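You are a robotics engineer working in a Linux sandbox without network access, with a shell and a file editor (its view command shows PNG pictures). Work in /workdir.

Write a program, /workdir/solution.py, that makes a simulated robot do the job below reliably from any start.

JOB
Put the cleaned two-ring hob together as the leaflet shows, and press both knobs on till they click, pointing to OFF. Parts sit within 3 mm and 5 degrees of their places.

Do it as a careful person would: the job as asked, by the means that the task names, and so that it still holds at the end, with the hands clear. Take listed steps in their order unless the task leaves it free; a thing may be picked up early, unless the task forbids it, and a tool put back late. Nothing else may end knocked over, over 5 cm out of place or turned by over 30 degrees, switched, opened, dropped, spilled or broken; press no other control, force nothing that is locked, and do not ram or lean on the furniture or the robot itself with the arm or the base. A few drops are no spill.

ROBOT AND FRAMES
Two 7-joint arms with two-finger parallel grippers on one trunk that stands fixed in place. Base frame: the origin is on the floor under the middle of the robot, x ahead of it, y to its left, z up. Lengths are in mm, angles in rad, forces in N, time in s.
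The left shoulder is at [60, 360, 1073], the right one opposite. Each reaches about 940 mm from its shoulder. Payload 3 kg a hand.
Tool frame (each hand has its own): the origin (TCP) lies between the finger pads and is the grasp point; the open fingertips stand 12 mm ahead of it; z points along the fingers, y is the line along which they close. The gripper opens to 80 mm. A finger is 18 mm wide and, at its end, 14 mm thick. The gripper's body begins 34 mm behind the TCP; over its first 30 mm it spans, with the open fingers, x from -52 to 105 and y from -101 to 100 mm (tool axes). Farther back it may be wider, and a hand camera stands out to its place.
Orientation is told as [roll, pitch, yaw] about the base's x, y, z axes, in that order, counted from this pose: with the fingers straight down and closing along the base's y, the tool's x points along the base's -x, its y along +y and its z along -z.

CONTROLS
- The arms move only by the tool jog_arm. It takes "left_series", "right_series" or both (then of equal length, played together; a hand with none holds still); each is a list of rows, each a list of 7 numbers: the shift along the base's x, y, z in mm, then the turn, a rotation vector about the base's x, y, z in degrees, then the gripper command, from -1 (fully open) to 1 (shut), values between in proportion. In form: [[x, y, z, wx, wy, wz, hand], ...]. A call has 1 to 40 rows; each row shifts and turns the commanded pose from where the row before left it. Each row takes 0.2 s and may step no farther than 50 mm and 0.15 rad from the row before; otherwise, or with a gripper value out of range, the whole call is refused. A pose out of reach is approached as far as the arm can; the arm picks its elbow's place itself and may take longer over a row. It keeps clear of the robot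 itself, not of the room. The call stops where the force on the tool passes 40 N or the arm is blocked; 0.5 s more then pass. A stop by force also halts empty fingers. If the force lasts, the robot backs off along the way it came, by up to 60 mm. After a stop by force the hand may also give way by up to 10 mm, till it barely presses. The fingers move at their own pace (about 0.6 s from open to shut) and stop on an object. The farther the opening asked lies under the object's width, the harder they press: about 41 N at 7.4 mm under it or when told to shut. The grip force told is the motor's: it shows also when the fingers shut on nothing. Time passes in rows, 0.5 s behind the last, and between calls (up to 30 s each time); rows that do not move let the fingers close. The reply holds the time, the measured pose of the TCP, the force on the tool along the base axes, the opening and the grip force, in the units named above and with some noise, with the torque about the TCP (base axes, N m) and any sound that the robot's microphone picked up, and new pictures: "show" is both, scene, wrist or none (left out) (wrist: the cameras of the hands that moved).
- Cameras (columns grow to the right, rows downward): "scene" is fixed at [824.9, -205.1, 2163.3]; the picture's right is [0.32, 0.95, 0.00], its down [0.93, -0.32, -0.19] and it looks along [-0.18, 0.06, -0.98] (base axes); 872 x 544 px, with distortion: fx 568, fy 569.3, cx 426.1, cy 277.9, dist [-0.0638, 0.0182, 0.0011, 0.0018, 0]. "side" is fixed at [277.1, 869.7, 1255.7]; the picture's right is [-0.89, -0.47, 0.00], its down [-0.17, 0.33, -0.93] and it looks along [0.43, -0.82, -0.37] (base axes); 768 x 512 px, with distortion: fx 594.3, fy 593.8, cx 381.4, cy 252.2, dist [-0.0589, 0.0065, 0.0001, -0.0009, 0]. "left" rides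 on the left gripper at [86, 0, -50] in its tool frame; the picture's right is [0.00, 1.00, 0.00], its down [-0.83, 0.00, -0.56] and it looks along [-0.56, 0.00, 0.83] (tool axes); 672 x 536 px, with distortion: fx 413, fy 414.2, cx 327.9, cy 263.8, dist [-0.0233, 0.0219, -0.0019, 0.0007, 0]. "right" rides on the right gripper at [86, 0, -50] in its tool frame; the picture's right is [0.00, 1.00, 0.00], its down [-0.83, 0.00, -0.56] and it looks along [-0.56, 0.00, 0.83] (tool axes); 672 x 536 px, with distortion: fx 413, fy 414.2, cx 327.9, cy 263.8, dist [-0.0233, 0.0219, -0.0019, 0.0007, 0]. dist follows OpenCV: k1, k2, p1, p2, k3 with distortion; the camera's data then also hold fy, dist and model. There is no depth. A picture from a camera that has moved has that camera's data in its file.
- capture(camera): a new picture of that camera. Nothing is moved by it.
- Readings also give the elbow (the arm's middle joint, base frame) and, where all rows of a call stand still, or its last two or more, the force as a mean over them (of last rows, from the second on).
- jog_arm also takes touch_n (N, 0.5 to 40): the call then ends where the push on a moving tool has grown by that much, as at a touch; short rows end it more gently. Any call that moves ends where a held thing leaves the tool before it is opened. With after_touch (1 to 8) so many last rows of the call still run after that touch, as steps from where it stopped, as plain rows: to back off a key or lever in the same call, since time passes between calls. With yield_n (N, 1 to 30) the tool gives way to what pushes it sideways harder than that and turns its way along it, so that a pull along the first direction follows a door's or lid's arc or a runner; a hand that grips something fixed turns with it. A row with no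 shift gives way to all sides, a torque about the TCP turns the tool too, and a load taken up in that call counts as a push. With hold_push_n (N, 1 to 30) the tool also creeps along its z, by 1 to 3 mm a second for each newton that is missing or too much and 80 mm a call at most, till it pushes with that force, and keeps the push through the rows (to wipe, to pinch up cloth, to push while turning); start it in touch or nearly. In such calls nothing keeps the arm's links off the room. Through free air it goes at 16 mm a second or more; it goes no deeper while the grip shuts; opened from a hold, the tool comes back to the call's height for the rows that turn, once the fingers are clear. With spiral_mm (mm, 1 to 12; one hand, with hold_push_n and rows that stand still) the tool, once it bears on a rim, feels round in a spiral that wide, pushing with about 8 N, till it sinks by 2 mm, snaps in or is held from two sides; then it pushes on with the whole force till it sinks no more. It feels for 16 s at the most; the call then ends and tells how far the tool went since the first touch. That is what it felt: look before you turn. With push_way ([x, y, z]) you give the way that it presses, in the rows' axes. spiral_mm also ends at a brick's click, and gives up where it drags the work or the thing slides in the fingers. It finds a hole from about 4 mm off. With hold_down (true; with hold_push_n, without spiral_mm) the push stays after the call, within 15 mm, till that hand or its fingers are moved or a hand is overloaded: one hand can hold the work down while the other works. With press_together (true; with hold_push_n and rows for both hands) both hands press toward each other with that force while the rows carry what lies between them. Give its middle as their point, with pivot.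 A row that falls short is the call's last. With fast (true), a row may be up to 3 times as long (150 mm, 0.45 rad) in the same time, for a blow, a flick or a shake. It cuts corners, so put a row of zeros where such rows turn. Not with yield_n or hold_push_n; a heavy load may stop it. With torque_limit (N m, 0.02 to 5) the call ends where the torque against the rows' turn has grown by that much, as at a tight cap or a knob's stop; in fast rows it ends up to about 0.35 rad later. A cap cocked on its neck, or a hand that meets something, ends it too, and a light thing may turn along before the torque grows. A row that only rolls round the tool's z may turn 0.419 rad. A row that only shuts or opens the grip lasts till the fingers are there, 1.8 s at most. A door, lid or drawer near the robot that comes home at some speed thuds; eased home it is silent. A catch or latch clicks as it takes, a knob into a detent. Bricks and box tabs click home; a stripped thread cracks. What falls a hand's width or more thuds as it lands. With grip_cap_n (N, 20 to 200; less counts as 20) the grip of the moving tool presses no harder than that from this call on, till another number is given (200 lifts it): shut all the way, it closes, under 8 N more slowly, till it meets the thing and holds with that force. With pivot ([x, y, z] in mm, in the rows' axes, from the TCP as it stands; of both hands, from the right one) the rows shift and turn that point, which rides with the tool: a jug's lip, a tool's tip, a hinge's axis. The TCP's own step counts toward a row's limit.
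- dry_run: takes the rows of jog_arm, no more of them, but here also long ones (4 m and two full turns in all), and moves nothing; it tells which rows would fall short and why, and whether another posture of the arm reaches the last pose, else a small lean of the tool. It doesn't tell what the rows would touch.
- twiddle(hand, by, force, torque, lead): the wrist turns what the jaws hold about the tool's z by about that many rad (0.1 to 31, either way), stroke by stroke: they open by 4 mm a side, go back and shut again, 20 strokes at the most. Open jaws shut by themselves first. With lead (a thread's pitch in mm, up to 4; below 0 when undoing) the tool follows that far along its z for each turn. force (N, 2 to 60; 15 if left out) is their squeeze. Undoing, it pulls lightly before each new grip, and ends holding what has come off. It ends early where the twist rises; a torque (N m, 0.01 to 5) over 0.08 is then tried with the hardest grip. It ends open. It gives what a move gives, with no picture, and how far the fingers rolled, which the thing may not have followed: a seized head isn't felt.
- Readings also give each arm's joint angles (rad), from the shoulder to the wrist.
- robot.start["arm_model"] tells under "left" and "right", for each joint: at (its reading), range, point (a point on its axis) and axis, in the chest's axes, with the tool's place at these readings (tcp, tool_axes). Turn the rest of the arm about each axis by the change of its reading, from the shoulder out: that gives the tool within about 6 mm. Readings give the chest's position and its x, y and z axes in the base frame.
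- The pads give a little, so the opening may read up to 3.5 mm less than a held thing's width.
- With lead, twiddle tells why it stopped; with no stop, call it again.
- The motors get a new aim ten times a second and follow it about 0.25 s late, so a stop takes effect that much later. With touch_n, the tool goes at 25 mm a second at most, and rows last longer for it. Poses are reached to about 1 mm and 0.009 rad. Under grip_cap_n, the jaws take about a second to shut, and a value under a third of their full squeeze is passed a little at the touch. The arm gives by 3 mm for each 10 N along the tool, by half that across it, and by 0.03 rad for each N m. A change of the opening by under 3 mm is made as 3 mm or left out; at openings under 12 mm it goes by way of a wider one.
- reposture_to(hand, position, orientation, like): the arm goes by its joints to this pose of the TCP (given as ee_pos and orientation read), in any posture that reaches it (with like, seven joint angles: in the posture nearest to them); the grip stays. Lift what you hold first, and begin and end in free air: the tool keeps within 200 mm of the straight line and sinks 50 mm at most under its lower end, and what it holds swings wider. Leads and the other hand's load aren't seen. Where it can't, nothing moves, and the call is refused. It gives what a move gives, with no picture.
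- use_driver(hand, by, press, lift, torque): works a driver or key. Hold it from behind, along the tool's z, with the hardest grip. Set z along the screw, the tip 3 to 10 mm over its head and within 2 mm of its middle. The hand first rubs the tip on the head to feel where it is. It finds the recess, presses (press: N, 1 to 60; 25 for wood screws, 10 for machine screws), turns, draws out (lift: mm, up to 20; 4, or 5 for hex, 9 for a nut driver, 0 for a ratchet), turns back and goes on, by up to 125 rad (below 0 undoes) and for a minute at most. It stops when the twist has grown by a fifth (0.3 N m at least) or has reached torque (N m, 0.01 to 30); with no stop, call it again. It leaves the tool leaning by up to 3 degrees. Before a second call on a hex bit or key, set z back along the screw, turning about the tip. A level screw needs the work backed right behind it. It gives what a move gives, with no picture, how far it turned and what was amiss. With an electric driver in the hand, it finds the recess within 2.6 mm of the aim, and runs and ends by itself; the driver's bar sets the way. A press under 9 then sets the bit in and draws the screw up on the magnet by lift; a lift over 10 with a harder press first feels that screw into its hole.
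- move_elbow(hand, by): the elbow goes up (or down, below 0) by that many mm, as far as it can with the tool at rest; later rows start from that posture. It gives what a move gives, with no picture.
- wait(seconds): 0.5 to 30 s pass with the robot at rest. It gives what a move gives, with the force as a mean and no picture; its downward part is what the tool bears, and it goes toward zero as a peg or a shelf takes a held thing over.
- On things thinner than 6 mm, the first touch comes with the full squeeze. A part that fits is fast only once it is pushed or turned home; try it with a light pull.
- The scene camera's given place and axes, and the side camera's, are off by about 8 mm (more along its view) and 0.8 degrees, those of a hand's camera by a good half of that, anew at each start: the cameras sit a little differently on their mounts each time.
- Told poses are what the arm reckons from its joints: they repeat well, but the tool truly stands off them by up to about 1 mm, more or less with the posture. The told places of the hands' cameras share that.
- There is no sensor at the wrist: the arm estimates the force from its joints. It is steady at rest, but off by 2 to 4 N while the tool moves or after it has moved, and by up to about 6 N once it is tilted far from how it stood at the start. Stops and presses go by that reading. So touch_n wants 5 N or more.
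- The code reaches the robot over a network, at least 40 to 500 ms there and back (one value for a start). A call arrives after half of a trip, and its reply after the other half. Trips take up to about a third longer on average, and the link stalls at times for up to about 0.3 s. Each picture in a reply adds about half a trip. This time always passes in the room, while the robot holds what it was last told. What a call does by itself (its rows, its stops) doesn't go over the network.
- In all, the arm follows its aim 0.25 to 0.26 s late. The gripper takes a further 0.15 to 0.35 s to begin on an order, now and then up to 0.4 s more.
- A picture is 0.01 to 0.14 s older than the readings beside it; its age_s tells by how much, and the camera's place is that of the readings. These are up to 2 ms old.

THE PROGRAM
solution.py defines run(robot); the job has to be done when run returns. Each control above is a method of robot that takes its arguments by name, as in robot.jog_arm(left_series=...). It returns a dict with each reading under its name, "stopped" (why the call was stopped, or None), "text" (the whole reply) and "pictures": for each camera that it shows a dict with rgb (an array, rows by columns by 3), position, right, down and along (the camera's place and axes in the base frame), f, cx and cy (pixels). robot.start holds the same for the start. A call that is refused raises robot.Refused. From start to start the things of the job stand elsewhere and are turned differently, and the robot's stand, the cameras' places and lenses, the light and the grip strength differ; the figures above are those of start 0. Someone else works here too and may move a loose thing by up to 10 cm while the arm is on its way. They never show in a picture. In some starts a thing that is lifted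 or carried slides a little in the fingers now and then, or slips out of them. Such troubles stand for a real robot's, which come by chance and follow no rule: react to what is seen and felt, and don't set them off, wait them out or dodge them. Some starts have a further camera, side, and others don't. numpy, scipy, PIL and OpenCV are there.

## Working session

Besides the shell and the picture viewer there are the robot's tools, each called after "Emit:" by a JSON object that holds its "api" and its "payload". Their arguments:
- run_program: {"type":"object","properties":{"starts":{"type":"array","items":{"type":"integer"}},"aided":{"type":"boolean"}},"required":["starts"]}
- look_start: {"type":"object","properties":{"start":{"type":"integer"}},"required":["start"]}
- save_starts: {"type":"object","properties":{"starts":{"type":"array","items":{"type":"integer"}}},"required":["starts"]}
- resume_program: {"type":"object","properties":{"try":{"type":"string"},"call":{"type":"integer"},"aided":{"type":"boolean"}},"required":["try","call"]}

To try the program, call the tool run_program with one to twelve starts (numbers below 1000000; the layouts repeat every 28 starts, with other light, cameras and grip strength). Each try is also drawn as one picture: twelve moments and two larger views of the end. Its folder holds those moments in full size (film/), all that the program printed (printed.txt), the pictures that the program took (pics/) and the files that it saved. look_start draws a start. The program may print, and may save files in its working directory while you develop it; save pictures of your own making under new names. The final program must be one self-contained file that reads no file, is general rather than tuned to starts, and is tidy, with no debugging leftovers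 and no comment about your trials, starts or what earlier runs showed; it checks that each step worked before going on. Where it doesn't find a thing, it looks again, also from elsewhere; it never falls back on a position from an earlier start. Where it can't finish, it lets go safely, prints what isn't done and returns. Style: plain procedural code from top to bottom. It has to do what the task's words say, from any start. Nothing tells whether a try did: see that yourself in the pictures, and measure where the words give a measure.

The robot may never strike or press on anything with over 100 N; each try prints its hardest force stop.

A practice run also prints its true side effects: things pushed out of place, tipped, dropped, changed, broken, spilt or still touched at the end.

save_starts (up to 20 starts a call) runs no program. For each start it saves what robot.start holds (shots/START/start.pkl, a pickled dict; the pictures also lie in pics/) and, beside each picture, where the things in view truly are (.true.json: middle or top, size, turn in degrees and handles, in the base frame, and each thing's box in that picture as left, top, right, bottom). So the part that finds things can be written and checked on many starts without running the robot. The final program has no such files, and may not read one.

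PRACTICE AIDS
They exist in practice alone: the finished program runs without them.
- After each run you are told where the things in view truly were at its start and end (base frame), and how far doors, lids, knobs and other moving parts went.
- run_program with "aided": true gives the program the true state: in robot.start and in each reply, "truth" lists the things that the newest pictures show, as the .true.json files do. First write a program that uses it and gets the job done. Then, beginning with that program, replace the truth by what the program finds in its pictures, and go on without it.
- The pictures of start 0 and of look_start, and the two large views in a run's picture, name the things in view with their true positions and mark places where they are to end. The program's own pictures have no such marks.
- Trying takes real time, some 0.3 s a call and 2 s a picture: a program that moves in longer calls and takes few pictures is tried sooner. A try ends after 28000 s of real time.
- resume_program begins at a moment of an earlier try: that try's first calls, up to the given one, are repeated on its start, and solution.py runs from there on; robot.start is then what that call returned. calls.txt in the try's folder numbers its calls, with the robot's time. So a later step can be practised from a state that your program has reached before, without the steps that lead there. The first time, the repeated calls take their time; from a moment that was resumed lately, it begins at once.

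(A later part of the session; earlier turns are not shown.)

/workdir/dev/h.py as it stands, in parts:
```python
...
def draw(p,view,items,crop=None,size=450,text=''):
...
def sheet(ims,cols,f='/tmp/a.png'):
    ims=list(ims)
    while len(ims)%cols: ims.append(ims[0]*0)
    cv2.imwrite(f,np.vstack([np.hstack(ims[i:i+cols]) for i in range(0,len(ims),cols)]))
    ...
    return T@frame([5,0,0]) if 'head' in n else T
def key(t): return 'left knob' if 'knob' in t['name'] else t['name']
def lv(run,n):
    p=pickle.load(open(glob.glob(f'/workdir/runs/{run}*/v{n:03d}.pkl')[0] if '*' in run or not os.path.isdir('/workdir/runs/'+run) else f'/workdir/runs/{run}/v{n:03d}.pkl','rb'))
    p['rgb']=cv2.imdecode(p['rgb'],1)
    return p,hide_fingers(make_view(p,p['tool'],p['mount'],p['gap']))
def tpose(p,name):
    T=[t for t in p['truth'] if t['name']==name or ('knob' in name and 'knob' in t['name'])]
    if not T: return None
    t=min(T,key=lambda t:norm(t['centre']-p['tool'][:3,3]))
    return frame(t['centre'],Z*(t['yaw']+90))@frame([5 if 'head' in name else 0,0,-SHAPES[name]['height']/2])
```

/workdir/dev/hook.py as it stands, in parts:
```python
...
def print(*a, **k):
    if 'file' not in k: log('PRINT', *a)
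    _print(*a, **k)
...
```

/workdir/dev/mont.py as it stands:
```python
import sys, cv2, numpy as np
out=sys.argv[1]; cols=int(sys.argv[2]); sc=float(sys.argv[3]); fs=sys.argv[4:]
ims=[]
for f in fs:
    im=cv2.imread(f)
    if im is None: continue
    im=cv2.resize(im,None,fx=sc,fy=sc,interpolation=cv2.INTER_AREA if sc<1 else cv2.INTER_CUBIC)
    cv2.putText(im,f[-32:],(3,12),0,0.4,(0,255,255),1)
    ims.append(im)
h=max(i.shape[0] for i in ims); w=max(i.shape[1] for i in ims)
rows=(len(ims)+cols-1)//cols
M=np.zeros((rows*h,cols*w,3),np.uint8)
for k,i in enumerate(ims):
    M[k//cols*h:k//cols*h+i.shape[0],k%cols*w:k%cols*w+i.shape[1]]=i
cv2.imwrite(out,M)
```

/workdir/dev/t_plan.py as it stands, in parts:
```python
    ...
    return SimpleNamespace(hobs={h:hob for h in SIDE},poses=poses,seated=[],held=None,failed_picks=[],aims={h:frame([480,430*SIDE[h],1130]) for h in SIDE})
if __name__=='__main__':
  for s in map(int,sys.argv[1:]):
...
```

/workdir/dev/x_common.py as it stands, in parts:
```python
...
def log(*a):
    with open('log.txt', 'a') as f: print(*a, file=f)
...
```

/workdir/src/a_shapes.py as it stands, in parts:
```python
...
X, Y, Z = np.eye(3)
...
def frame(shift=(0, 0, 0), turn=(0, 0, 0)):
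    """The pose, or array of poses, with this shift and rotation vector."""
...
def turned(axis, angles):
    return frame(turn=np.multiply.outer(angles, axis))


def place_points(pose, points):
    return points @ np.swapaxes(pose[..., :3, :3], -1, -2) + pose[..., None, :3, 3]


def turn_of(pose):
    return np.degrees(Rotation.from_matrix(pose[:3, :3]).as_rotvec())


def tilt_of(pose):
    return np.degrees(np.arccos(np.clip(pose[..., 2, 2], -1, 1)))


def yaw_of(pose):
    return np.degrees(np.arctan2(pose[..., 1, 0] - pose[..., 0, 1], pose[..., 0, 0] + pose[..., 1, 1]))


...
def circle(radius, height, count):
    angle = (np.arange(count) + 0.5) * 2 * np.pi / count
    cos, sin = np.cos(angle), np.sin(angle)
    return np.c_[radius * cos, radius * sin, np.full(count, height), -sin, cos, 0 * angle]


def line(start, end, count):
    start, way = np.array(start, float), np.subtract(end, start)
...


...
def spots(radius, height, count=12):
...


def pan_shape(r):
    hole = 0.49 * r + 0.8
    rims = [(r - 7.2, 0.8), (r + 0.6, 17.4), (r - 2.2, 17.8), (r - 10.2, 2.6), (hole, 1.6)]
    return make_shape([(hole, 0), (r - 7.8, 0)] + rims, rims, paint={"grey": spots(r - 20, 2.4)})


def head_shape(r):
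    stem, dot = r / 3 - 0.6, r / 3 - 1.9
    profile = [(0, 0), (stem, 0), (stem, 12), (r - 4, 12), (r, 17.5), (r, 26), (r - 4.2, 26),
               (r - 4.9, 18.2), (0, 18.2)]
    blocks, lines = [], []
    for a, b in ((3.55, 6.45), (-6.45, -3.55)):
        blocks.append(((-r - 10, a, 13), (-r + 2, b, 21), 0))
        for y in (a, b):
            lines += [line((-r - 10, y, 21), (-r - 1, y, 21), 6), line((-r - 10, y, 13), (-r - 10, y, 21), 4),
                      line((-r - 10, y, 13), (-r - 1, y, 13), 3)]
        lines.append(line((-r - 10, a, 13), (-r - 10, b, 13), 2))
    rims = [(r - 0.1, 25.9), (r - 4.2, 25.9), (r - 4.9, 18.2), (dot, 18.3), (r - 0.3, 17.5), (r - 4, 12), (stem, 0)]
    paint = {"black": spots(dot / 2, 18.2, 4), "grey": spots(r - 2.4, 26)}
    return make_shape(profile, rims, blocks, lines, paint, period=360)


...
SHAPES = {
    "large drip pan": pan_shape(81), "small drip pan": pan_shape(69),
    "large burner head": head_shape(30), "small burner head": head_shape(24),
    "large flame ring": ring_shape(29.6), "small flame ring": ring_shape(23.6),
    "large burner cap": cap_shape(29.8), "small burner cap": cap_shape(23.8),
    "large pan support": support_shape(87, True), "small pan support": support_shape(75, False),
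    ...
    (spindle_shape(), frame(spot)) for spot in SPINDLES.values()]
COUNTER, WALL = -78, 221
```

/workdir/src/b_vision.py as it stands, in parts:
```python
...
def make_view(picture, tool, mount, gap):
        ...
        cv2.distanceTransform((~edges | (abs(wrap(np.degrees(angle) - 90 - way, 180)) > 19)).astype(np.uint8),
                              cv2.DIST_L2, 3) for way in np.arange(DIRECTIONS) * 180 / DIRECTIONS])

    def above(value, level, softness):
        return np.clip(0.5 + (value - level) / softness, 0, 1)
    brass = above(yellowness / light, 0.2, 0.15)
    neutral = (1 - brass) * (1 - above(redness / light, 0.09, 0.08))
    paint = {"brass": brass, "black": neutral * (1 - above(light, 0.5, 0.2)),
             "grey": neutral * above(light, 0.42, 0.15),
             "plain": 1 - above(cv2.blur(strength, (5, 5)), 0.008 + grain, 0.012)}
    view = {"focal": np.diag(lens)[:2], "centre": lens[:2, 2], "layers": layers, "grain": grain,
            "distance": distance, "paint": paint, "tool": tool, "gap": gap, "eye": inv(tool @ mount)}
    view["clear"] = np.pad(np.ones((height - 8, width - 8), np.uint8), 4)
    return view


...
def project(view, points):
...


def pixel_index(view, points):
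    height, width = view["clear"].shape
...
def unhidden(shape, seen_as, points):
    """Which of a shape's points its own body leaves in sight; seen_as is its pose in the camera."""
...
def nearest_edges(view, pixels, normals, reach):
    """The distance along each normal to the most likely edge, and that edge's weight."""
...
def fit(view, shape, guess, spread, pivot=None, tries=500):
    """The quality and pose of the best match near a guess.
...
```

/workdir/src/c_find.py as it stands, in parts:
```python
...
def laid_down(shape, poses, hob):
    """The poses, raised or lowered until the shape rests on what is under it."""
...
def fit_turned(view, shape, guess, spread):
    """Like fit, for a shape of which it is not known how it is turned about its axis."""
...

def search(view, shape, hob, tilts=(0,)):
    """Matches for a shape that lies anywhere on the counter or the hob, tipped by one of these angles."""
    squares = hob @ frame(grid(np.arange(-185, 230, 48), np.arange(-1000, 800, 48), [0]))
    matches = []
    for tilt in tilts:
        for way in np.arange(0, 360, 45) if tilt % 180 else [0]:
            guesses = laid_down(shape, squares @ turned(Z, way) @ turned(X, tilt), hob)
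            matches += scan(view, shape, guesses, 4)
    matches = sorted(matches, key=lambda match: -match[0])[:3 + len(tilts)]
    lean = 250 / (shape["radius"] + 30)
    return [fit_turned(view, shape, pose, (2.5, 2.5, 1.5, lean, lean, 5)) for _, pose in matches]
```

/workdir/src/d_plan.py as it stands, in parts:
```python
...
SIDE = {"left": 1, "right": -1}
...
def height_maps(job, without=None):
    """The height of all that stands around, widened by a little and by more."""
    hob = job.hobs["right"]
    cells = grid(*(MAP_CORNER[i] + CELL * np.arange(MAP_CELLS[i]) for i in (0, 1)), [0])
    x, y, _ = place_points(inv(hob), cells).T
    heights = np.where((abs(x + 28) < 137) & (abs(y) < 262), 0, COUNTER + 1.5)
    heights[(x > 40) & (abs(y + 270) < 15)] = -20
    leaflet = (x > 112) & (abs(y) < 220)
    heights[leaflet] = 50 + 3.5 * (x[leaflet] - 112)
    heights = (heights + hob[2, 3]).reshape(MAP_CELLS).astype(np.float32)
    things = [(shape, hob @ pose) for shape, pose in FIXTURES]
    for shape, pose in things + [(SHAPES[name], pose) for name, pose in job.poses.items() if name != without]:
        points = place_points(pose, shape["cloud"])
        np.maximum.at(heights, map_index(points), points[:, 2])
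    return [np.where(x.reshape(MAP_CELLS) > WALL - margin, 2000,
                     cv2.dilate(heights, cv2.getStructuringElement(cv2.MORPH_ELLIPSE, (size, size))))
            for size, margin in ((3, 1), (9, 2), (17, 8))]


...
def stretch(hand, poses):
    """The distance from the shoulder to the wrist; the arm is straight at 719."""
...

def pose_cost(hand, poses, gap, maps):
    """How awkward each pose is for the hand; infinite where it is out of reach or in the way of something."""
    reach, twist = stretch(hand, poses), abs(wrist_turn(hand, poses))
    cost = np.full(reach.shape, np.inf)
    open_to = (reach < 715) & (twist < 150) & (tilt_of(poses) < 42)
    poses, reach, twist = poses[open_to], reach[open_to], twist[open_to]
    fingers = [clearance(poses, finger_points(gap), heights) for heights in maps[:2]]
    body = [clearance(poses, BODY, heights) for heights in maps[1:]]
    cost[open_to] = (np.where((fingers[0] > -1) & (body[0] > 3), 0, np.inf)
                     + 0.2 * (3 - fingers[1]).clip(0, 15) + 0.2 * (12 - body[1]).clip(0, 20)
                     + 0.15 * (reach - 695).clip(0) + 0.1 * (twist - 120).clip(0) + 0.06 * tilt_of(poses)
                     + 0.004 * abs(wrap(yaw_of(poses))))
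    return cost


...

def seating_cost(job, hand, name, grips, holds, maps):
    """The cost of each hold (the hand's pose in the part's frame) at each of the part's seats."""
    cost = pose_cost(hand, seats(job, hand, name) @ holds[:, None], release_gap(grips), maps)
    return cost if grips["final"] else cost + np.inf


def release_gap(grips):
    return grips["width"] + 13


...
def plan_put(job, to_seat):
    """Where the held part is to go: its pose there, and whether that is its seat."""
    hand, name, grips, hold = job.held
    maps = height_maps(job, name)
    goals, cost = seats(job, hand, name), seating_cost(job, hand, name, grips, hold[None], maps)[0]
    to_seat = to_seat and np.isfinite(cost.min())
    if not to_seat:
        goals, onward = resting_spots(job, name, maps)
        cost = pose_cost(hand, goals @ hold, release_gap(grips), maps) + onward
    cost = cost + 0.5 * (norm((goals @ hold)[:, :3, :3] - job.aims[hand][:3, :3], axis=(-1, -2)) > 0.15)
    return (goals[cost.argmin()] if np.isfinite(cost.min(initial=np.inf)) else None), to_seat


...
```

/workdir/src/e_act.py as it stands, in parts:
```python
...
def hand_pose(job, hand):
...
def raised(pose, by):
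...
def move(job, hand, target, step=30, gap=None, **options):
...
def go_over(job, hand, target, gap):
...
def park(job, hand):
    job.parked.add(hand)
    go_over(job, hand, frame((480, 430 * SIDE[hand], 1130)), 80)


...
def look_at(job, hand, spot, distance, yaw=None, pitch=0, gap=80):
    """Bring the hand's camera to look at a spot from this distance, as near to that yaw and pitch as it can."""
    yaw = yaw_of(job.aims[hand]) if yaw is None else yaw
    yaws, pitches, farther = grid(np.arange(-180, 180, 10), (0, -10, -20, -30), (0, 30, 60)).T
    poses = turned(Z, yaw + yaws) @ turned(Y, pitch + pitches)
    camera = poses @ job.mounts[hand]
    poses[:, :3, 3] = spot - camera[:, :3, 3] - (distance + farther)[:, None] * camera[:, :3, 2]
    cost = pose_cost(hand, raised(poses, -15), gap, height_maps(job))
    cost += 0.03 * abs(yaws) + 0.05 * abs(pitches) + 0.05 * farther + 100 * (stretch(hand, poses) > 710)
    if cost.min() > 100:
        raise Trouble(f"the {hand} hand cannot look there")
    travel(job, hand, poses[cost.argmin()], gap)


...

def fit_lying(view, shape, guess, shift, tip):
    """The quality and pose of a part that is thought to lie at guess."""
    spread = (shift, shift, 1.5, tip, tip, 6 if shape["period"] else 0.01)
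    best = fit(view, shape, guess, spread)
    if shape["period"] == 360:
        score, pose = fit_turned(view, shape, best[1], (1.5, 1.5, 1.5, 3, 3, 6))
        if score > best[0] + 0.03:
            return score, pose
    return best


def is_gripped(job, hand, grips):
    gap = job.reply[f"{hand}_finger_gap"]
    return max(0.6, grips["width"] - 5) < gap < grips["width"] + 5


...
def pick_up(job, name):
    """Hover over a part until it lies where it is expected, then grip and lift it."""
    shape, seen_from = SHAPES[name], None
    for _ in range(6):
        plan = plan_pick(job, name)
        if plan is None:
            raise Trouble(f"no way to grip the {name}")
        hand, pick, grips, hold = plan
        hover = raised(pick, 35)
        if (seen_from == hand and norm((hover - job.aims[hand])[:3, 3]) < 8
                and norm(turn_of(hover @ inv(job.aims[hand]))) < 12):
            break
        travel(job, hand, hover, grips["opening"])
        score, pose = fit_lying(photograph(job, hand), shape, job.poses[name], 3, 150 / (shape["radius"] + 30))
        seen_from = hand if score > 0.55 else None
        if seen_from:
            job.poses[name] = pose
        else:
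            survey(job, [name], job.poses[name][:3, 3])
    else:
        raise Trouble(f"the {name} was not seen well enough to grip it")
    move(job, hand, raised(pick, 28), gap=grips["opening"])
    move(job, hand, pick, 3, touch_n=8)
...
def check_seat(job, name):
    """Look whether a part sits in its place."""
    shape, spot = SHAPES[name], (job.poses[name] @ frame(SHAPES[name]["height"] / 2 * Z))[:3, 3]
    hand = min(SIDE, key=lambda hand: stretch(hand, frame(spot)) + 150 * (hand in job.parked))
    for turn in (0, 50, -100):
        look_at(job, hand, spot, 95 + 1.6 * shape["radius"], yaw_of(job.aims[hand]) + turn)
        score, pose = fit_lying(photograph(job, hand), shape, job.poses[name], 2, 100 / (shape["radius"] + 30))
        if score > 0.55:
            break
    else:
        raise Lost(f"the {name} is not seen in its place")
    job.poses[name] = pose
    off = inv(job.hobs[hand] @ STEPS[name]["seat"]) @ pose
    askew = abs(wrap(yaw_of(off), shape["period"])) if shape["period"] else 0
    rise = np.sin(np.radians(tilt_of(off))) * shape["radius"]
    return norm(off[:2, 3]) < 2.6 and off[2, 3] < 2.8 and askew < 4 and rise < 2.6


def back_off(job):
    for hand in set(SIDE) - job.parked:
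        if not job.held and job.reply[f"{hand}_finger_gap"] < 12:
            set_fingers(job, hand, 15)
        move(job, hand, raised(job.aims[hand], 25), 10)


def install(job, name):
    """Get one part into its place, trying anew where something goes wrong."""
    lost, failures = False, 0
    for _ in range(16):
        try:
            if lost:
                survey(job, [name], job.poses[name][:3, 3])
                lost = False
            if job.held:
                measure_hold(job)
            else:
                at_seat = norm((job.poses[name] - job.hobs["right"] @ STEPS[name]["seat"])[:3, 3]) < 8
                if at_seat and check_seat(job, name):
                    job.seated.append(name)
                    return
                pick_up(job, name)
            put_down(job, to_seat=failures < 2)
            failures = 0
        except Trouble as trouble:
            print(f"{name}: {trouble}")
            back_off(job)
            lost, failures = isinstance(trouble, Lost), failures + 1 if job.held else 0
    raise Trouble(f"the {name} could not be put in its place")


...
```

```bash
cd /workdir && export OMP_NUM_THREADS=1 && python3 - <<'EOF'
s=open('src/a_shapes.py').read()
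s=s.replace('paint={"grey": spots(r - 20, 2.4)}','paint={"metal": spots(r - 20, 2.4)}')
s=s.replace('"grey": spots(r - 2.4, 26)}','"metal": spots(r - 2.4, 26)}')
open('src/a_shapes.py','w').write(s)
s=open('src/b_vision.py').read()
s=s.replace('''             "grey": neutral * above(light, 0.42, 0.15),
''','''             "grey": neutral * above(light, 0.42, 0.15), "metal": neutral * above(light, 0.34, 0.15),
''')
open('src/b_vision.py','w').write(s)

s=open('src/c_find.py').read()
s=s.replace('''def search(view''','''def fit_tipped(view, shape, guess, hob):
    """Like fit_turned, for a shape of which it is not known either how it is tipped."""
    middle = frame(shape["height"] / 2 * Z)
    tips = np.vstack([turned(Z, np.arange(0, 360, 45)) @ turned(X, tilt) for tilt in (17, 34)] + [[np.eye(4)]])
    guesses = laid_down(shape, frame((guess @ middle)[:3, 3]) @ tips @ inv(middle), hob)
    round_shape = dict(shape, edges=shape["rims"], paint=shape["round paint"])
    _, pose = max((fit(view, round_shape, pose, (3, 3, 2, 7, 7, 0.01), tries=150) for pose in guesses),
                  key=lambda match: match[0])
    return fit_turned(view, shape, pose, (1.5, 1.5, 1.5, 3, 3, 6))


def search(view''')
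open('src/c_find.py','w').write(s)

s=open('src/d_plan.py').read()
s=s.replace('''def pose_cost(hand, poses, gap, maps):
    """How awkward each pose is for the hand; infinite where it is out of reach or in the way of something."""''',
'''def pose_cost(hand, poses, gap, maps, leeway=1):
    """How awkward each pose is for the hand; infinite where it is out of reach or in the way of something."""''')
s=s.replace('''    cost[open_to] = (np.where((fingers[0] > -1) & (body[0] > 3), 0, np.inf)
''','''    cost[open_to] = (np.where((fingers[0] > -leeway) & (body[0] > 4 - leeway), 0, np.inf)
                     + 2 * (-1 - fingers[0]).clip(0) + 2 * (3 - body[0]).clip(0) + 0.05 * (430 - reach).clip(0)
''')
s=s.replace('''def seating_cost(job, hand, name, grips, holds, maps):''','''def seating_cost(job, hand, name, grips, holds, maps, leeway=1):''')
s=s.replace("holds[:, None], release_gap(grips), maps)\n","holds[:, None], release_gap(grips), maps, leeway)\n")
s=s.replace('''    return grips["width"] + 13''','''    return max(13, grips["width"] + 11)''')
s=s.replace("seating_cost(job, hand, name, grips, hold[None], maps)[0]","seating_cost(job, hand, name, grips, hold[None], maps, 7)[0]")
s=s.replace("cost = pose_cost(hand, goals @ hold, release_gap(grips), maps) + onward","cost = pose_cost(hand, goals @ hold, release_gap(grips), maps, 7) + onward")
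s=s.replace("    heights[(x > 40) & (abs(y + 270) < 15)] = -20\n","    heights[(x > 40) & (abs(y + 270) < 15)] = -20\n    heights[y < -915] = 1000\n")
open('src/d_plan.py','w').write(s)

s=open('src/e_act.py').read()
s=s.replace("go_over(job, hand, frame((480, 430 * SIDE[hand], 1130)), 80)",'''go_over(job, hand, frame((500, 420 * SIDE[hand], 1090)), None if job.held and job.held[0] == hand else 80)


def mend_postures(job):
    """Bring an arm whose shoulder has wound round back to an easy posture."""
    for hand in SIDE:
        joints = job.reply[f"{hand}_joint angles"]
        if max(abs(joints[0]), abs(joints[2])) > 1.3:
            park(job, hand)
            job.reply = job.robot.reposture_to(hand=hand, position=job.reply[f"{hand}_ee_pos"], orientation=[0, 0, 0],
                                               like=[0, 0, 0, 2, 0, 1.2, 0])
            job.aims[hand] = hand_pose(job, hand)''')
s=s.replace('''    cost += 0.03 * abs(yaws) + 0.05 * abs(pitches) + 0.05 * farther + 100 * (stretch(hand, poses) > 710)
''','''    _, y, z = place_points(inv(job.hobs[hand]), place_points(poses, 275 * Z[None])[:, 0]).T
    cost += 100 * ((stretch(hand, poses) > 710) | ((y < SHELF[0] + 70) & (z > SHELF[1] - 25)))
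    cost += 0.03 * abs(yaws) + 0.05 * abs(pitches) + 0.05 * farther
''')
s=s.replace("(0, -10, -20, -30), (0, 30, 60)).T","(0, -10, -20, -30), (-30, 0, 30, 60)).T")
s=s.replace("0.05 * abs(pitches) + 0.05 * farther","0.05 * abs(pitches) + 0.05 * abs(farther)")
old=s[s.index('def fit_lying'):s.index('def is_gripped')]
new='''def fit_lying(view, shape, guess, hob):
    """The quality and pose of a part that is thought to lie at guess."""
    tip = 150 / (shape["radius"] + 30)
    matches = [fit(view, shape, guess, (3, 3, 1.5, tip, tip, 6 if shape["period"] else 0.01))]
    if shape["period"] == 360:
        matches.append(fit_turned(view, shape, matches[0][1], (1.5, 1.5, 1.5, 3, 3, 6)))
    if max(score for score, _ in matches) < 0.6 and shape["radius"] < 40:
        matches.append(fit_tipped(view, shape, guess, hob))
    return max(matches, key=lambda match: match[0] + 0.03 * (match is matches[0]))


'''
s=s.replace(old,new)
s=s.replace('''    for _ in range(6):
        plan = plan_pick''','''    for attempt in range(6):
        plan = plan_pick''')
s=s.replace('''job.poses[name], 3, 150 / (shape["radius"] + 30))
        seen_from = hand if score > 0.55 else None''','''job.poses[name], job.hobs[hand])
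        seen_from = hand if score > max(0.38, 0.54 - 0.06 * attempt) else None''')
s=s.replace('''job.poses[name], 2, 100 / (shape["radius"] + 30))''','''job.poses[name], job.hobs[hand])''')
s=s.replace('''        move(job, hand, raised(job.aims[hand], 25), 10)
''','''        if job.aims[hand][2, 3] < job.hobs[hand][2, 3] + 120:
            move(job, hand, raised(job.aims[hand], 25), 10)
''')
s=s.replace('''    for _ in range(16):
        try:
''','''    for _ in range(10):
        try:
            mend_postures(job)
''')
open('src/e_act.py','w').write(s)
s=open('src/a_shapes.py').read()
s=s.replace("COUNTER, WALL = -78, 221","COUNTER, WALL, SHELF = -78, 221, (-535, 518)  # the counter's z, the wall's x, the y and z of the wall shelf's edge")
open('src/a_shapes.py','w').write(s)
EOF
cat > /tmp/t.py <<'EOF'
exec(open('/workdir/dev/h.py').read())
ims=[]
for run,n,name in [('012_start5',28,'large burner head'),('012_start5',30,'large burner head'),('012_start5',32,'large burner head'),('012_start5',34,'large burner head'),('012_start22',25,'large burner head'),('011_start2',36,'small burner head')]:
    p,v=lv(run,n); t0=time.time()
    s,q=fit_lying(v,SHAPES[name],p['poses'][name],p['hobs'][p['hand']]); print(n,round(s,2),(q@frame((-5,0,13)))[:3,3],tilt_of(q),yaw_of(q),time.time()-t0)
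    ims.append(draw(p,v,[(SHAPES[name],q)],True,320,f'{n} {s:.2f}'))
sheet(ims,6)
EOF
python3 /tmp/t.py
cat > dev/rep.py <<'EOF'
import sys,glob,re,numpy as np,collections
np.set_printoptions(precision=1,suppress=True,linewidth=200)
st=collections.defaultdict(list)
for d in sys.argv[1:]:
  for f in sorted(glob.glob(f'/workdir/runs/{d}*/log.txt')):
    part=None
    for l in open(f):
        if l.startswith('=='): part=l[3:l.index(' call')]; part=part.replace('large ','').replace('small ','').replace('left ','').replace('right ','')
        m=re.match(r'\s+(look|hold) v(\d+) q([\d.]+).*ERR \[(.*?)\] dyaw (\S+)',l)
        if m: st[part,m[1]].append([float(m[3])]+[float(x) for x in m[4].split()]+[float(m[5])])
        m=re.match(r'\s+seat (\w+) \((.*?) y(\S+) t(\S+)\)',l)
        if m: st[part,'seat'].append([m[1]=='True']+[float(x) for x in m[2].split(',')]+[float(m[4])])
for k,v in sorted(st.items()):
    v=np.array(v,float); print('%-18s %-5s n%3d q %.2f/%.2f'%(*k,len(v),np.percentile(v[:,0],10),np.median(v[:,0])),'med',np.median(v[:,1:],0),'p90abs',np.percentile(abs(v[:,1:]),90,axis=0),'max',abs(v[:,1:]).max(0))
EOF
python3 dev/rep.py 012_start2/ 012_start13 012_start27; grep -h -E "PRINT|survey \[|heard" runs/012_start{2,13,27}/log.txt | cut -c1-230
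```

```text
28 0.7 [ 548.83 -616.5   836.03] 34.43370366997764 -86.13538941653579 0.708749532699585
30 0.79 [ 546.88 -617.3   835.05] 34.471363326955604 -58.45465654583601 0.826552152633667
32 0.65 [ 547.68 -616.93  835.64] 34.78341624508505 -73.95953300213085 0.6939363479614258
34 0.76 [ 547.08 -617.67  835.38] 34.527161694785526 -59.18181210911485 0.6693086624145508
25 0.71 [ 866.74 -751.75  833.09] 0.13418390831034627 74.13632672436042 0.1471719741821289
36 0.46 [590.1  463.31 839.15] 22.82392745744544 91.36562936957422 0.5251469612121582
burner cap         hold  n  8 q 0.60/0.81 med [-0.6 -0.1  0.1  0. ] p90abs [1.2 1.  0.6 0. ] max [1.3 1.1 1.1 0. ]
burner cap         look  n  8 q 0.88/0.91 med [-0.1 -0.2 -0.1  0. ] p90abs [0.6 0.5 0.4 0. ] max [0.8 0.8 0.5 0. ]
burner cap         seat  n  4 q 1.00/1.00 med [ 0.7 -0.2  0.1  0.2] p90abs [1.  0.8 0.2 0.3] max [1.  1.1 0.2 0.3]
burner head        hold  n 13 q 0.61/0.68 med [-0.2  0.  -0.4  0. ] p90abs [0.6 0.6 0.8 1. ] max [1.2 0.8 1.2 1. ]
burner head        look  n 10 q 0.72/0.76 med [-0.2  0.2 -0.2  0. ] p90abs [0.8 0.4 0.7 1. ] max [1.  0.9 0.8 1. ]
burner head        seat  n  4 q 1.00/1.00 med [0.4 0.  0.1 0.5] p90abs [0.7 0.9 0.3 0.6] max [0.8 1.  0.3 0.6]
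drip pan           hold  n  8 q 0.52/0.55 med [-1.2  0.3  0.6  0. ] p90abs [2.  1.3 1.3 0. ] max [2.8 1.8 1.7 0. ]
drip pan           look  n  8 q 0.73/0.81 med [-0.2 -0.1 -0.2  0. ] p90abs [0.5 0.8 0.8 0. ] max [0.6 0.8 0.9 0. ]
drip pan           seat  n  4 q 1.00/1.00 med [ 0.6 -0.8  0.3  0.2] p90abs [0.9 1.3 0.4 0.3] max [1.  1.5 0.4 0.3]
flame ring         hold  n  8 q 0.60/0.65 med [-1.4  0.3  0.3  0. ] p90abs [2.  0.9 0.8 0. ] max [2.5 1.2 1.2 0. ]
flame ring         look  n  8 q 0.74/0.79 med [-0.4  0.   0.9  0. ] p90abs [1.3 0.9 1.4 0. ] max [1.5 1.  1.6 0. ]
flame ring         seat  n  4 q 1.00/1.00 med [ 0.4 -0.1  0.8  0.3] p90abs [0.7 0.7 1.  0.5] max [0.7 0.9 1.  0.6]
knob               hold  n 10 q 0.67/0.74 med [-1.6 -0.5  1.3  0. ] p90abs [2.4 1.2 1.6 6. ] max [2.8 2.3 1.7 6. ]
knob               look  n 11 q 0.43/0.86 med [-0.8 -0.2  0.9 -1. ] p90abs [1.5 0.9 1.4 6. ] max [  1.7   1.1   1.7 177. ]
knob               seat  n  4 q 1.00/1.00 med [-0.4  0.3  1.4  1.6] p90abs [1.6 1.6 1.9 2.2] max [1.7 2.  2.  2.4]
pan support        hold  n  8 q 0.68/0.69 med [-0.2 -0.1  0.2  0. ] p90abs [0.4 0.9 0.6 0. ] max [0.5 1.  0.7 0. ]
pan support        look  n  8 q 0.74/0.75 med [-0.1 -0.1 -0.2  0. ] p90abs [0.5 0.8 0.7 0. ] max [0.6 0.8 0.7 0. ]
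pan support        seat  n  4 q 1.00/1.00 med [ 0.3 -0.2 -0.3  0.2] p90abs [1.  0.8 0.3 0.2] max [1.2 0.9 0.3 0.2]
wok ring           hold  n  4 q 0.42/0.45 med [ 0.4  0.5 -0.8  0. ] p90abs [1.1 1.3 1.6 0. ] max [1.1 1.3 1.8 0. ]
wok ring           look  n  4 q 0.63/0.70 med [ 0.1  0.2 -0.9  0. ] p90abs [0.7 0.6 1.  0. ] max [0.9 0.7 1.  0. ]
wok ring           seat  n  2 q 1.00/1.00 med [-0.8 -0.5 -0.6  0.5] p90abs [1.1 0.9 0.6 0.7] max [1.2 1.  0.6 0.8]
      #266 l {'hold_push_n': 24, 'spiral_mm': 4} [599.4 -39.6 926. ] F [1.2, 1.3, 1.7] gap 11.2 stopped in row 14 (left hand): it sank and bears again, or is held from two sides; the commanded pose is now t ['heard: snap']
      #285 r {'hold_push_n': 24, 'spiral_mm': 4} [ 601.9 -119.5  926.9] F [1.0, -3.6, 0.2] gap 11.2 stopped in row 15 (right hand): it sank and bears again, or is held from two sides; the commanded pose is now  ['heard: snap']
  survey ['right knob'] [ 601.4 -119.3  900.4]
      #302 l {} [ 600.  -119.1  967.5] F [-0.9, 1.1, -3.2] gap 11.2  ['heard: pop']
      #309 l {'hold_push_n': 24, 'spiral_mm': 4} [ 600.6 -119.5  927.8] F [-2.8, 0.2, 2.1] gap 11.2 stopped in row 15 (left hand): it sank and bears again, or is held from two sides; the commanded pose is now t ['heard: snap']
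PRINT The hob is put together.
      #249 l {'hold_push_n': 24} [602.  -40.2 926.5] F [-3.4, 5.3, 22.2] gap 11.3  ['heard: snap']
      #270 r {'hold_push_n': 24, 'spiral_mm': 4} [ 599.8 -120.3  927.1] F [-0.2, -1.6, 1.3] gap 11.3 stopped in row 10 (right hand): it sank and bears again, or is held from two sides; the commanded pose is now  ['heard: snap']
PRINT The hob is put together.
      #264 l {'hold_push_n': 24, 'spiral_mm': 4} [599.6 -40.1 927.3] F [-1.4, -0.8, 1.1] gap 11.4 stopped in row 15 (left hand): it sank and bears again, or is held from two sides; the commanded pose is now t ['heard: snap']
      #283 r {'hold_push_n': 24, 'spiral_mm': 4} [ 601.1 -119.8  926.2] F [0.5, -0.2, -0.1] gap 11.4 stopped in row 15 (right hand): it sank and bears again, or is held from two sides; the commanded pose is now  ['heard: snap']
PRINT The hob is put together.
```

View /tmp/a.png

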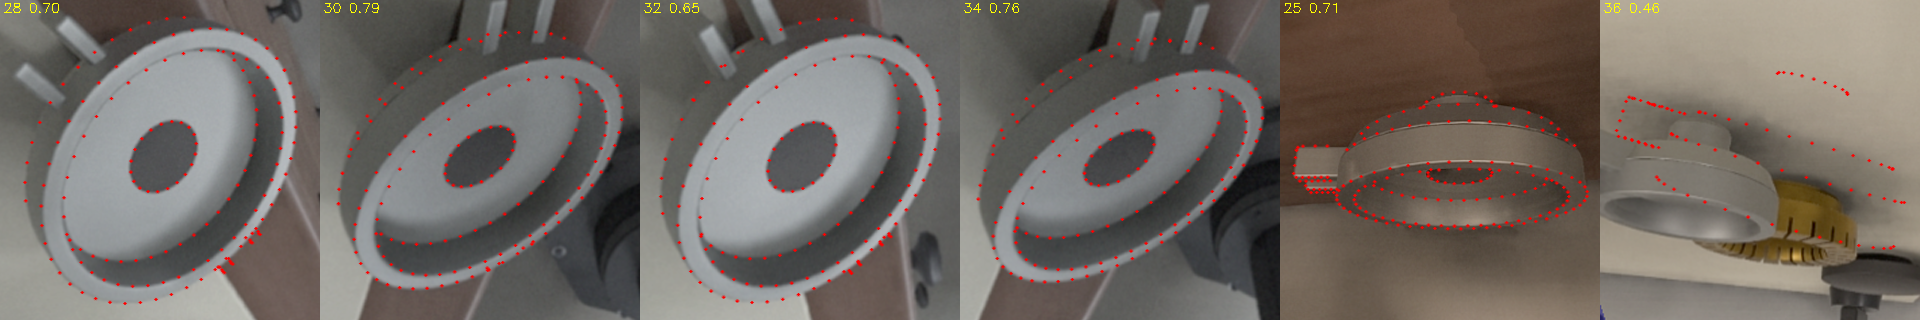

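```bash
cd /workdir && export OMP_NUM_THREADS=1 && awk '/== left knob/{f=1} f' runs/012_start2/log.txt | grep -E "look|hold v|seat|lowered" | cut -c1-170; cat > /tmp/t.py <<'EOF'
exec(open('/workdir/dev/h.py').read())
import re
ims=[]
for run in ('012_start2','012_start13'):
    L=open(f'runs/{run}/log.txt').read(); L=L[L.index('== left knob'):]
    for kind,n,q in re.findall(r'(look|hold) v(\d+) q([\d.]+)',L):
        p,v=lv(run,int(n)); t=tpose(p,'left knob')
        s,P=fit(v,SHAPES['left knob'],t,(1,1,1,1,1,1))
        ims.append(draw(p,v,[(SHAPES['left knob'],P)],True,380,f'{n} {kind} {q} {s:.2f} {(P-t)[:3,3].round(1)}'))
sheet([ims[i] for i in (0,1,4,5,6,7,9,10,-2,-1)],5)
EOF
python3 /tmp/t.py
```

```text
   look v63 q0.81 (899.5,491.9,822.4 y16.0 t0.3) moved [-4.6  0.2  2. ]  ERR [-1.5  0.  -0.3] dyaw -2 ttilt 0
   hold v64 q0.76 gap 11.2 (901.9,492.4,860.2 y15.9 t3.3) change [ 3.3  0.2 -2.3] [ 0.7  3.4 -0.3]  ERR [ 1.7  0.6 -3.5] dyaw -0 ttilt 0
   hold v65 q0.59 gap 11.2 (591.3,-167.4,911.8 y-0.1 t5.2) change [-2.8  0.8 -0.1] [0.4 5.  0.1]  ERR [ 0.6  1.4 -2.9] dyaw -0 ttilt 3
   hold v66 q0.56 gap 11.2 (594.1,-168.7,911.5 y0.2 t0.3) change [-0.3  0.4  0. ] [0.3 0.1 0.2]  ERR [ 1.1  1.2 -2.2] dyaw 0 ttilt 8
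   lowered to (587.0,-170.1,926.9 y0.2 t29.4) miss [0.1 0.4 0.5] reach 593
   look v67 q0.90 (593.1,-169.9,898.7 y-0.7 t1.0) moved [-1.  -1.   0.6]  ERR [-1.6  0.1  1. ] dyaw -1 ttilt 0
   hold v68 q0.76 gap 11.2 (592.9,-169.4,939.6 y-0.5 t0.2) change [-0.1  0.2  0.7] [ 0.3 -1.1  0.3]  ERR [-2.2  0.6  0.9] dyaw 0 ttilt 0
   hold v69 q0.74 gap 11.2 (600.9,-40.4,922.4 y0.1 t0.1) change [ 0.  0. -0.] [0.1 0.  0.2]  ERR [-2.1  0.6  0.8] dyaw 0 ttilt 0
   lowered to (601.2,-40.7,924.4 y-0.4 t1.1) miss [-0.   0.1 12.5] reach 591
   look v70 q0.88 (599.5,-39.6,900.7 y-0.1 t0.7) moved [ 0.5  0.  -0. ]  ERR [-1.3  0.4  0.1] dyaw -0 ttilt 0
   seat True (-1.2,1.1,1.6 y-0.1 t0.7)
   look v71 q0.90 (606.7,-740.1,821.0 y173.0 t1.2) moved [-0.1 -0.3 -0.9]  ERR [-1.   0.9  1.3] dyaw -1 ttilt 0
   hold v72 q0.78 gap 11.2 (606.1,-740.3,860.1 y173.4 t1.1) change [ 0.2  0.3 -0.2] [0.6 0.1 0.2]  ERR [-0.7  0.8  0.5] dyaw 0 ttilt 0
   hold v73 q0.75 gap 11.2 (602.1,-117.3,922.7 y-0.2 t0.5) change [ 0.3 -0.1  0.4] [-0.4  0.3 -0.1]  ERR [2.2 0.8 1.1] dyaw -0 ttilt 1
   lowered to (600.5,-118.7,925.4 y179.9 t0.4) miss [ 1.   0.2 10.8] reach 506
   look v74 q0.57 (601.4,-119.3,900.4 y-176.5 t1.4) moved [-1.3 -0.3 -0.8]  ERR [ 0.4  0.4 -0.3] dyaw -176 ttilt 0
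   seat False (0.2,-0.8,0.8 y-176.5 t1.4)
   look v75 q0.47 (602.5,-118.9,901.3 y6.9 t3.6) moved [1.1 0.4 1. ]  ERR [1.2 0.2 0.6] dyaw 7 ttilt 0
   look v77 q0.88 (599.2,-119.5,900.6 y-0.8 t1.4) moved [-1.7 -0.6  1.9]  ERR [-1.5  0.5 -0. ] dyaw -1 ttilt 0
   hold v78 q0.74 gap 11.2 (598.4,-119.1,940.5 y-0.8 t0.6) change [-0.9  0.  -1.1] [-0.1 -0.9 -0. ]  ERR [-1.5  1.   0.8] dyaw -1 ttilt 0
   hold v79 q0.77 gap 11.2 (600.4,-119.2,922.8 y0.5 t0.7) change [ 0.1 -0.   0.1] [-0.1 -0.6  0.3]  ERR [-1.7  0.9  1.1] dyaw -1 ttilt 0
   lowered to (602.3,-119.0,926.0 y-0.3 t1.5) miss [-0.5 -0.4 12.1] reach 643
   look v80 q0.87 (599.1,-119.5,901.0 y-1.0 t1.6) moved [-0.1  0.1  0.1]  ERR [-1.5  0.5  0.3] dyaw -1 ttilt 0
   seat True (-1.6,-0.6,1.8 y-1.0 t1.6)
```

View /tmp/a.png

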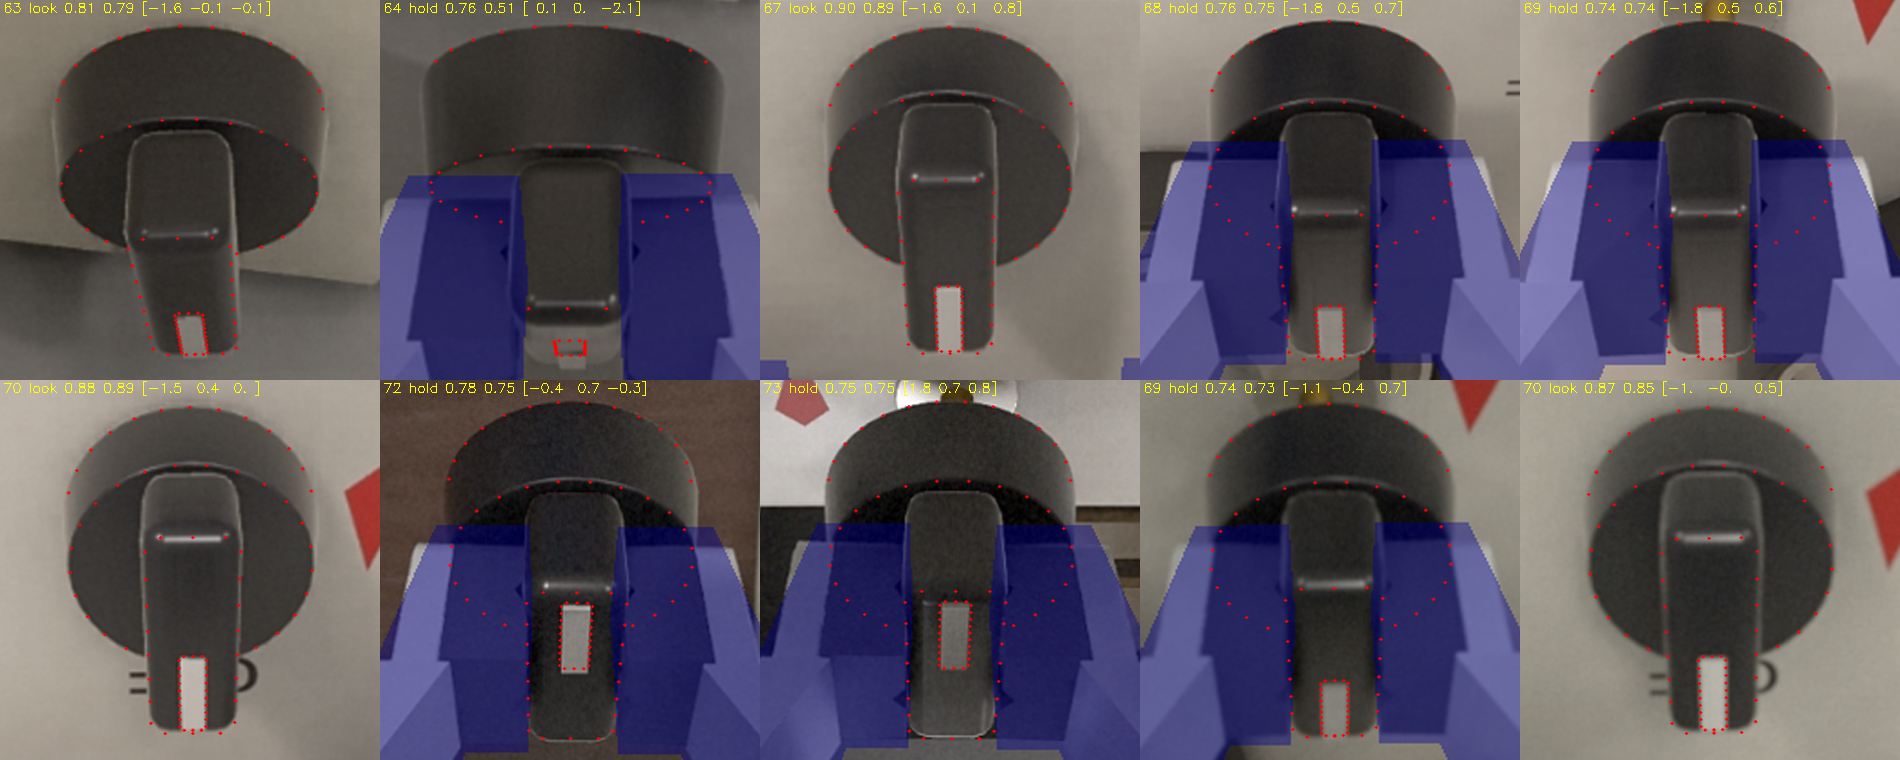

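```bash
cd /workdir && export OMP_NUM_THREADS=1 && cat > dev/geo2.py <<'EOF'
# dev: fit shape parameters with pose priors from the truth
exec(open('/workdir/dev/h.py').read())
import re
def gather(runs,part,kinds=('look','hold')):
    out=[]
    for r in runs:
      for f in sorted(glob.glob(f'/workdir/runs/{r}*/log.txt')):
        run=f.split('/')[-2]; name=None; k=0
        for l in open(f):
            if l.startswith('=='): name=l[3:l.index(' call')]; k=0
            m=re.match(r'\s+(look|hold) v(\d+) q([\d.]+).*ERR \[(.*?)\] dyaw (\S+) ttilt (\d+)',l)
            if m and part in name and m[1] in kinds and int(m[6])<=0 and max(abs(float(x)) for x in m[4].split())<4 and abs(float(m[5]))<5:
                k+=1
                if k<10: p,v=lv(run,int(m[2])); out.append((name,p,v,tpose(p,name),m[1]))
    return out
def shapefit(data,fn,x0,sig=1.,its=4,psig=.5):
    x=np.array(x0,float); sp=np.array([psig]*3+[.5,.5,.7]); V=[]
    for name,p,v,T,kind in data:
        s,P=fit(v,SHAPES[name],T,(1.5,1.5,1.5,1,1,1)); D=inv(T)@P; V.append(np.r_[D[:3,3],turn_of(D)]/sp)
    for it in range(its):
        H=np.eye(len(x))/sig**2; b=(x-x0)/sig**2; bl=[]; res=[]
        for (name,p,v,T,kind),u in zip(data,V):
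            E=fn(name,x); f=lambda u:v['eye']@T@frame(u[:3]*sp[:3],u[3:]*sp[3:]); sa=f(u)
            m=unhidden(SHAPES[name],sa,fn(name,np.array(x0,float))[:,:3])&(v['clear'][pixel_index(v,place_points(sa,E[:,:3]))]>0)
            pts=E[m,:3]; px=project(v,place_points(sa,pts)); w=project(v,place_points(sa,pts+.1*E[m,3:]))-px; nr=w[:,::-1]*(1,-1)/(norm(w,axis=1,keepdims=True)+1e-9)
            o,wt=nearest_edges(v,px,nr,3); g=lambda s,q:((project(v,place_points(s,q))-px)*nr).sum(1)/.01
            A=np.stack([g(f(u+d),pts) for d in .01*np.eye(6)],1); B=np.stack([g(sa,fn(name,x+d)[m,:3]) for d in .01*np.eye(len(x))],1)
            W=.3*wt/(1+(o/.8)**2); M=-o; res.append(abs(o[wt>.3]))
            Hi=inv((A.T*W)@A+np.eye(6)); ba=(A.T*W)@M+u; C=(A.T*W)@B
            H+=(B.T*W)@B-C.T@Hi@C; b+=(B.T*W)@M-C.T@Hi@ba; bl.append((Hi,ba,C))
        d=-np.linalg.solve(H,b); x+=d; V=[u-Hi@(ba+C@d) for u,(Hi,ba,C) in zip(V,bl)]
    print(len(data),'views, px',np.median(np.concatenate(res)).round(2),'\n',np.array(x0),'\n',x,'\n sd',np.sqrt(np.diag(inv(H))))
    for kind in ('look','hold'): 
        e=np.array([u*sp for u,d in zip(V,data) if d[4]==kind])
        if len(e): print(kind,e.mean(0),e.std(0))
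    return x
def rims(R,x,n=48): return np.vstack([circle(R+x[2*i],x[2*i+1],n) for i in range(len(x)//2)])
def knob(name,x):
    a,b,w,z,l,bw,bz=x[4:]
    return np.vstack([rims(0,x[:4],28),line((a,-w,z),(b,-w,z),9),line((a,w,z),(b,w,z),9),line((a,-w,z),(a,w,z),3),line((b,-w,z),(b,w,z),3),
      line((-l,-bw,bz),(l,-bw,bz),8),line((-l,bw,bz),(l,bw,bz),8),line((l,-bw,bz),(l,bw,bz),3),line((-l,-bw,bz),(-l,bw,bz),3)])
if __name__=='__main__':
    R=sys.argv[2:]
    if 'knob' in sys.argv[1]: shapefit(gather(R,'knob'),knob,[18.2,.2,16.5,13.1,1.7,14.4,1.7,28.7,15.5,5.5,28.2])
    if 'ring' in sys.argv[1]: shapefit(gather(R,'flame'),lambda n,x:rims(29.6 if 'large' in n else 23.6,x),[-.5,8,0,18.8,-10,18.8,-10.8,.4])
    if 'cap' in sys.argv[1]: shapefit(gather(R,'cap'),lambda n,x:rims(29.8 if 'large' in n else 23.8,x),[0,12.2,-.15,6.3])
    if 'wok' in sys.argv[1]: shapefit(gather(R,'wok'),lambda n,x:rims(0,x),[60.3,0,63.2,0,63.3,23.5,60.3,24])
    if 'pan' in sys.argv[1]: shapefit(gather(R,'drip'),lambda n,x:np.vstack([rims(81 if 'large' in n else 69,x[:8]),rims((81 if 'large' in n else 69)*.49,x[8:])]),[-7.2,.8,.6,17.4,-2.2,17.8,-10.2,2.6,.8,1.6])
EOF
python3 dev/geo2.py knob,ring,cap,wok,pan 012 011; cd runs; python3 ../dev/mont.py /tmp/a.png 4 0.7 012_start2/o074.jpg 012_start2/o075.jpg $(awk '/== wok/{f=1} /== left knob/{f=0} f' 012_start13/log.txt | grep -oP 'hold v\K\d+' | sed 's#.*#012_start13/o0&.jpg#')
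```

```text
24 views, px 0.3 
 [18.2  0.2 16.5 13.1  1.7 14.4  1.7 28.7 15.5  5.5 28.2] 
 [18.77 -0.29 16.72 12.4   1.67 14.42  1.65 28.67 15.27  5.5  27.47] 
 sd [0.07 0.2  0.04 0.15 0.11 0.12 0.02 0.14 0.09 0.04 0.14]
look [-0.13  0.05 -0.06  0.01 -0.01 -0.12] [0.21 0.39 0.31 0.1  0.09 0.08]
hold [-0.01  0.07  0.03 -0.02 -0.01  0.04] [0.2  0.54 0.38 0.15 0.12 0.07]
27 views, px 0.31 
 [ -0.5   8.    0.   18.8 -10.   18.8 -10.8   0.4] 
 [  0.19   8.15   0.28  18.43  -9.64  18.39 -10.48  -0.38] 
 sd [0.06 0.17 0.04 0.13 0.03 0.13 0.11 0.18]
look [ 0.11  0.19  0.05 -0.08  0.02  0.  ] [0.35 0.29 0.26 0.1  0.14 0.  ]
hold [-0.01  0.18 -0.1  -0.05 -0.    0.  ] [0.25 0.38 0.52 0.11 0.2  0.  ]
25 views, px 0.18 
 [ 0.   12.2  -0.15  6.3 ] 
 [ 0.1  11.77  0.02  5.8 ] 
 sd [0.04 0.13 0.06 0.16]
look [ 0.04 -0.02 -0.09  0.01  0.01  0.  ] [0.34 0.28 0.29 0.07 0.05 0.  ]
hold [ 0.08  0.09  0.07  0.12 -0.1  -0.  ] [0.25 0.49 0.43 0.16 0.12 0.  ]
8 views, px 0.46 
 [60.3  0.  63.2  0.  63.3 23.5 60.3 24. ] 
 [60.23 -0.17 63.21 -0.07 63.23 22.9  60.11 23.46] 
 sd [0.27 0.32 0.18 0.39 0.13 0.22 0.12 0.22]
look [ 0.37 -0.23 -0.05 -0.04 -0.05  0.  ] [0.2  0.26 0.21 0.11 0.17 0.  ]
hold [ 0.17  0.07 -0.03  0.31 -0.18  0.  ] [0.09 0.29 0.1  0.31 0.18 0.  ]
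31 views, px 0.34 
 [ -7.2   0.8   0.6  17.4  -2.2  17.8 -10.2   2.6   0.8   1.6] 
 [ -6.87  -0.11   0.78  17.17  -2.11  17.42 -10.21   2.38   0.57   0.87] 
 sd [0.19 0.32 0.06 0.12 0.06 0.12 0.05 0.13 0.04 0.13]
look [ 0.08  0.08 -0.05 -0.   -0.08  0.  ] [0.44 0.58 0.46 0.09 0.15 0.  ]
hold [-0.15  0.08  0.12 -0.16  0.06 -0.  ] [0.39 0.35 0.29 0.09 0.16 0.  ]
```

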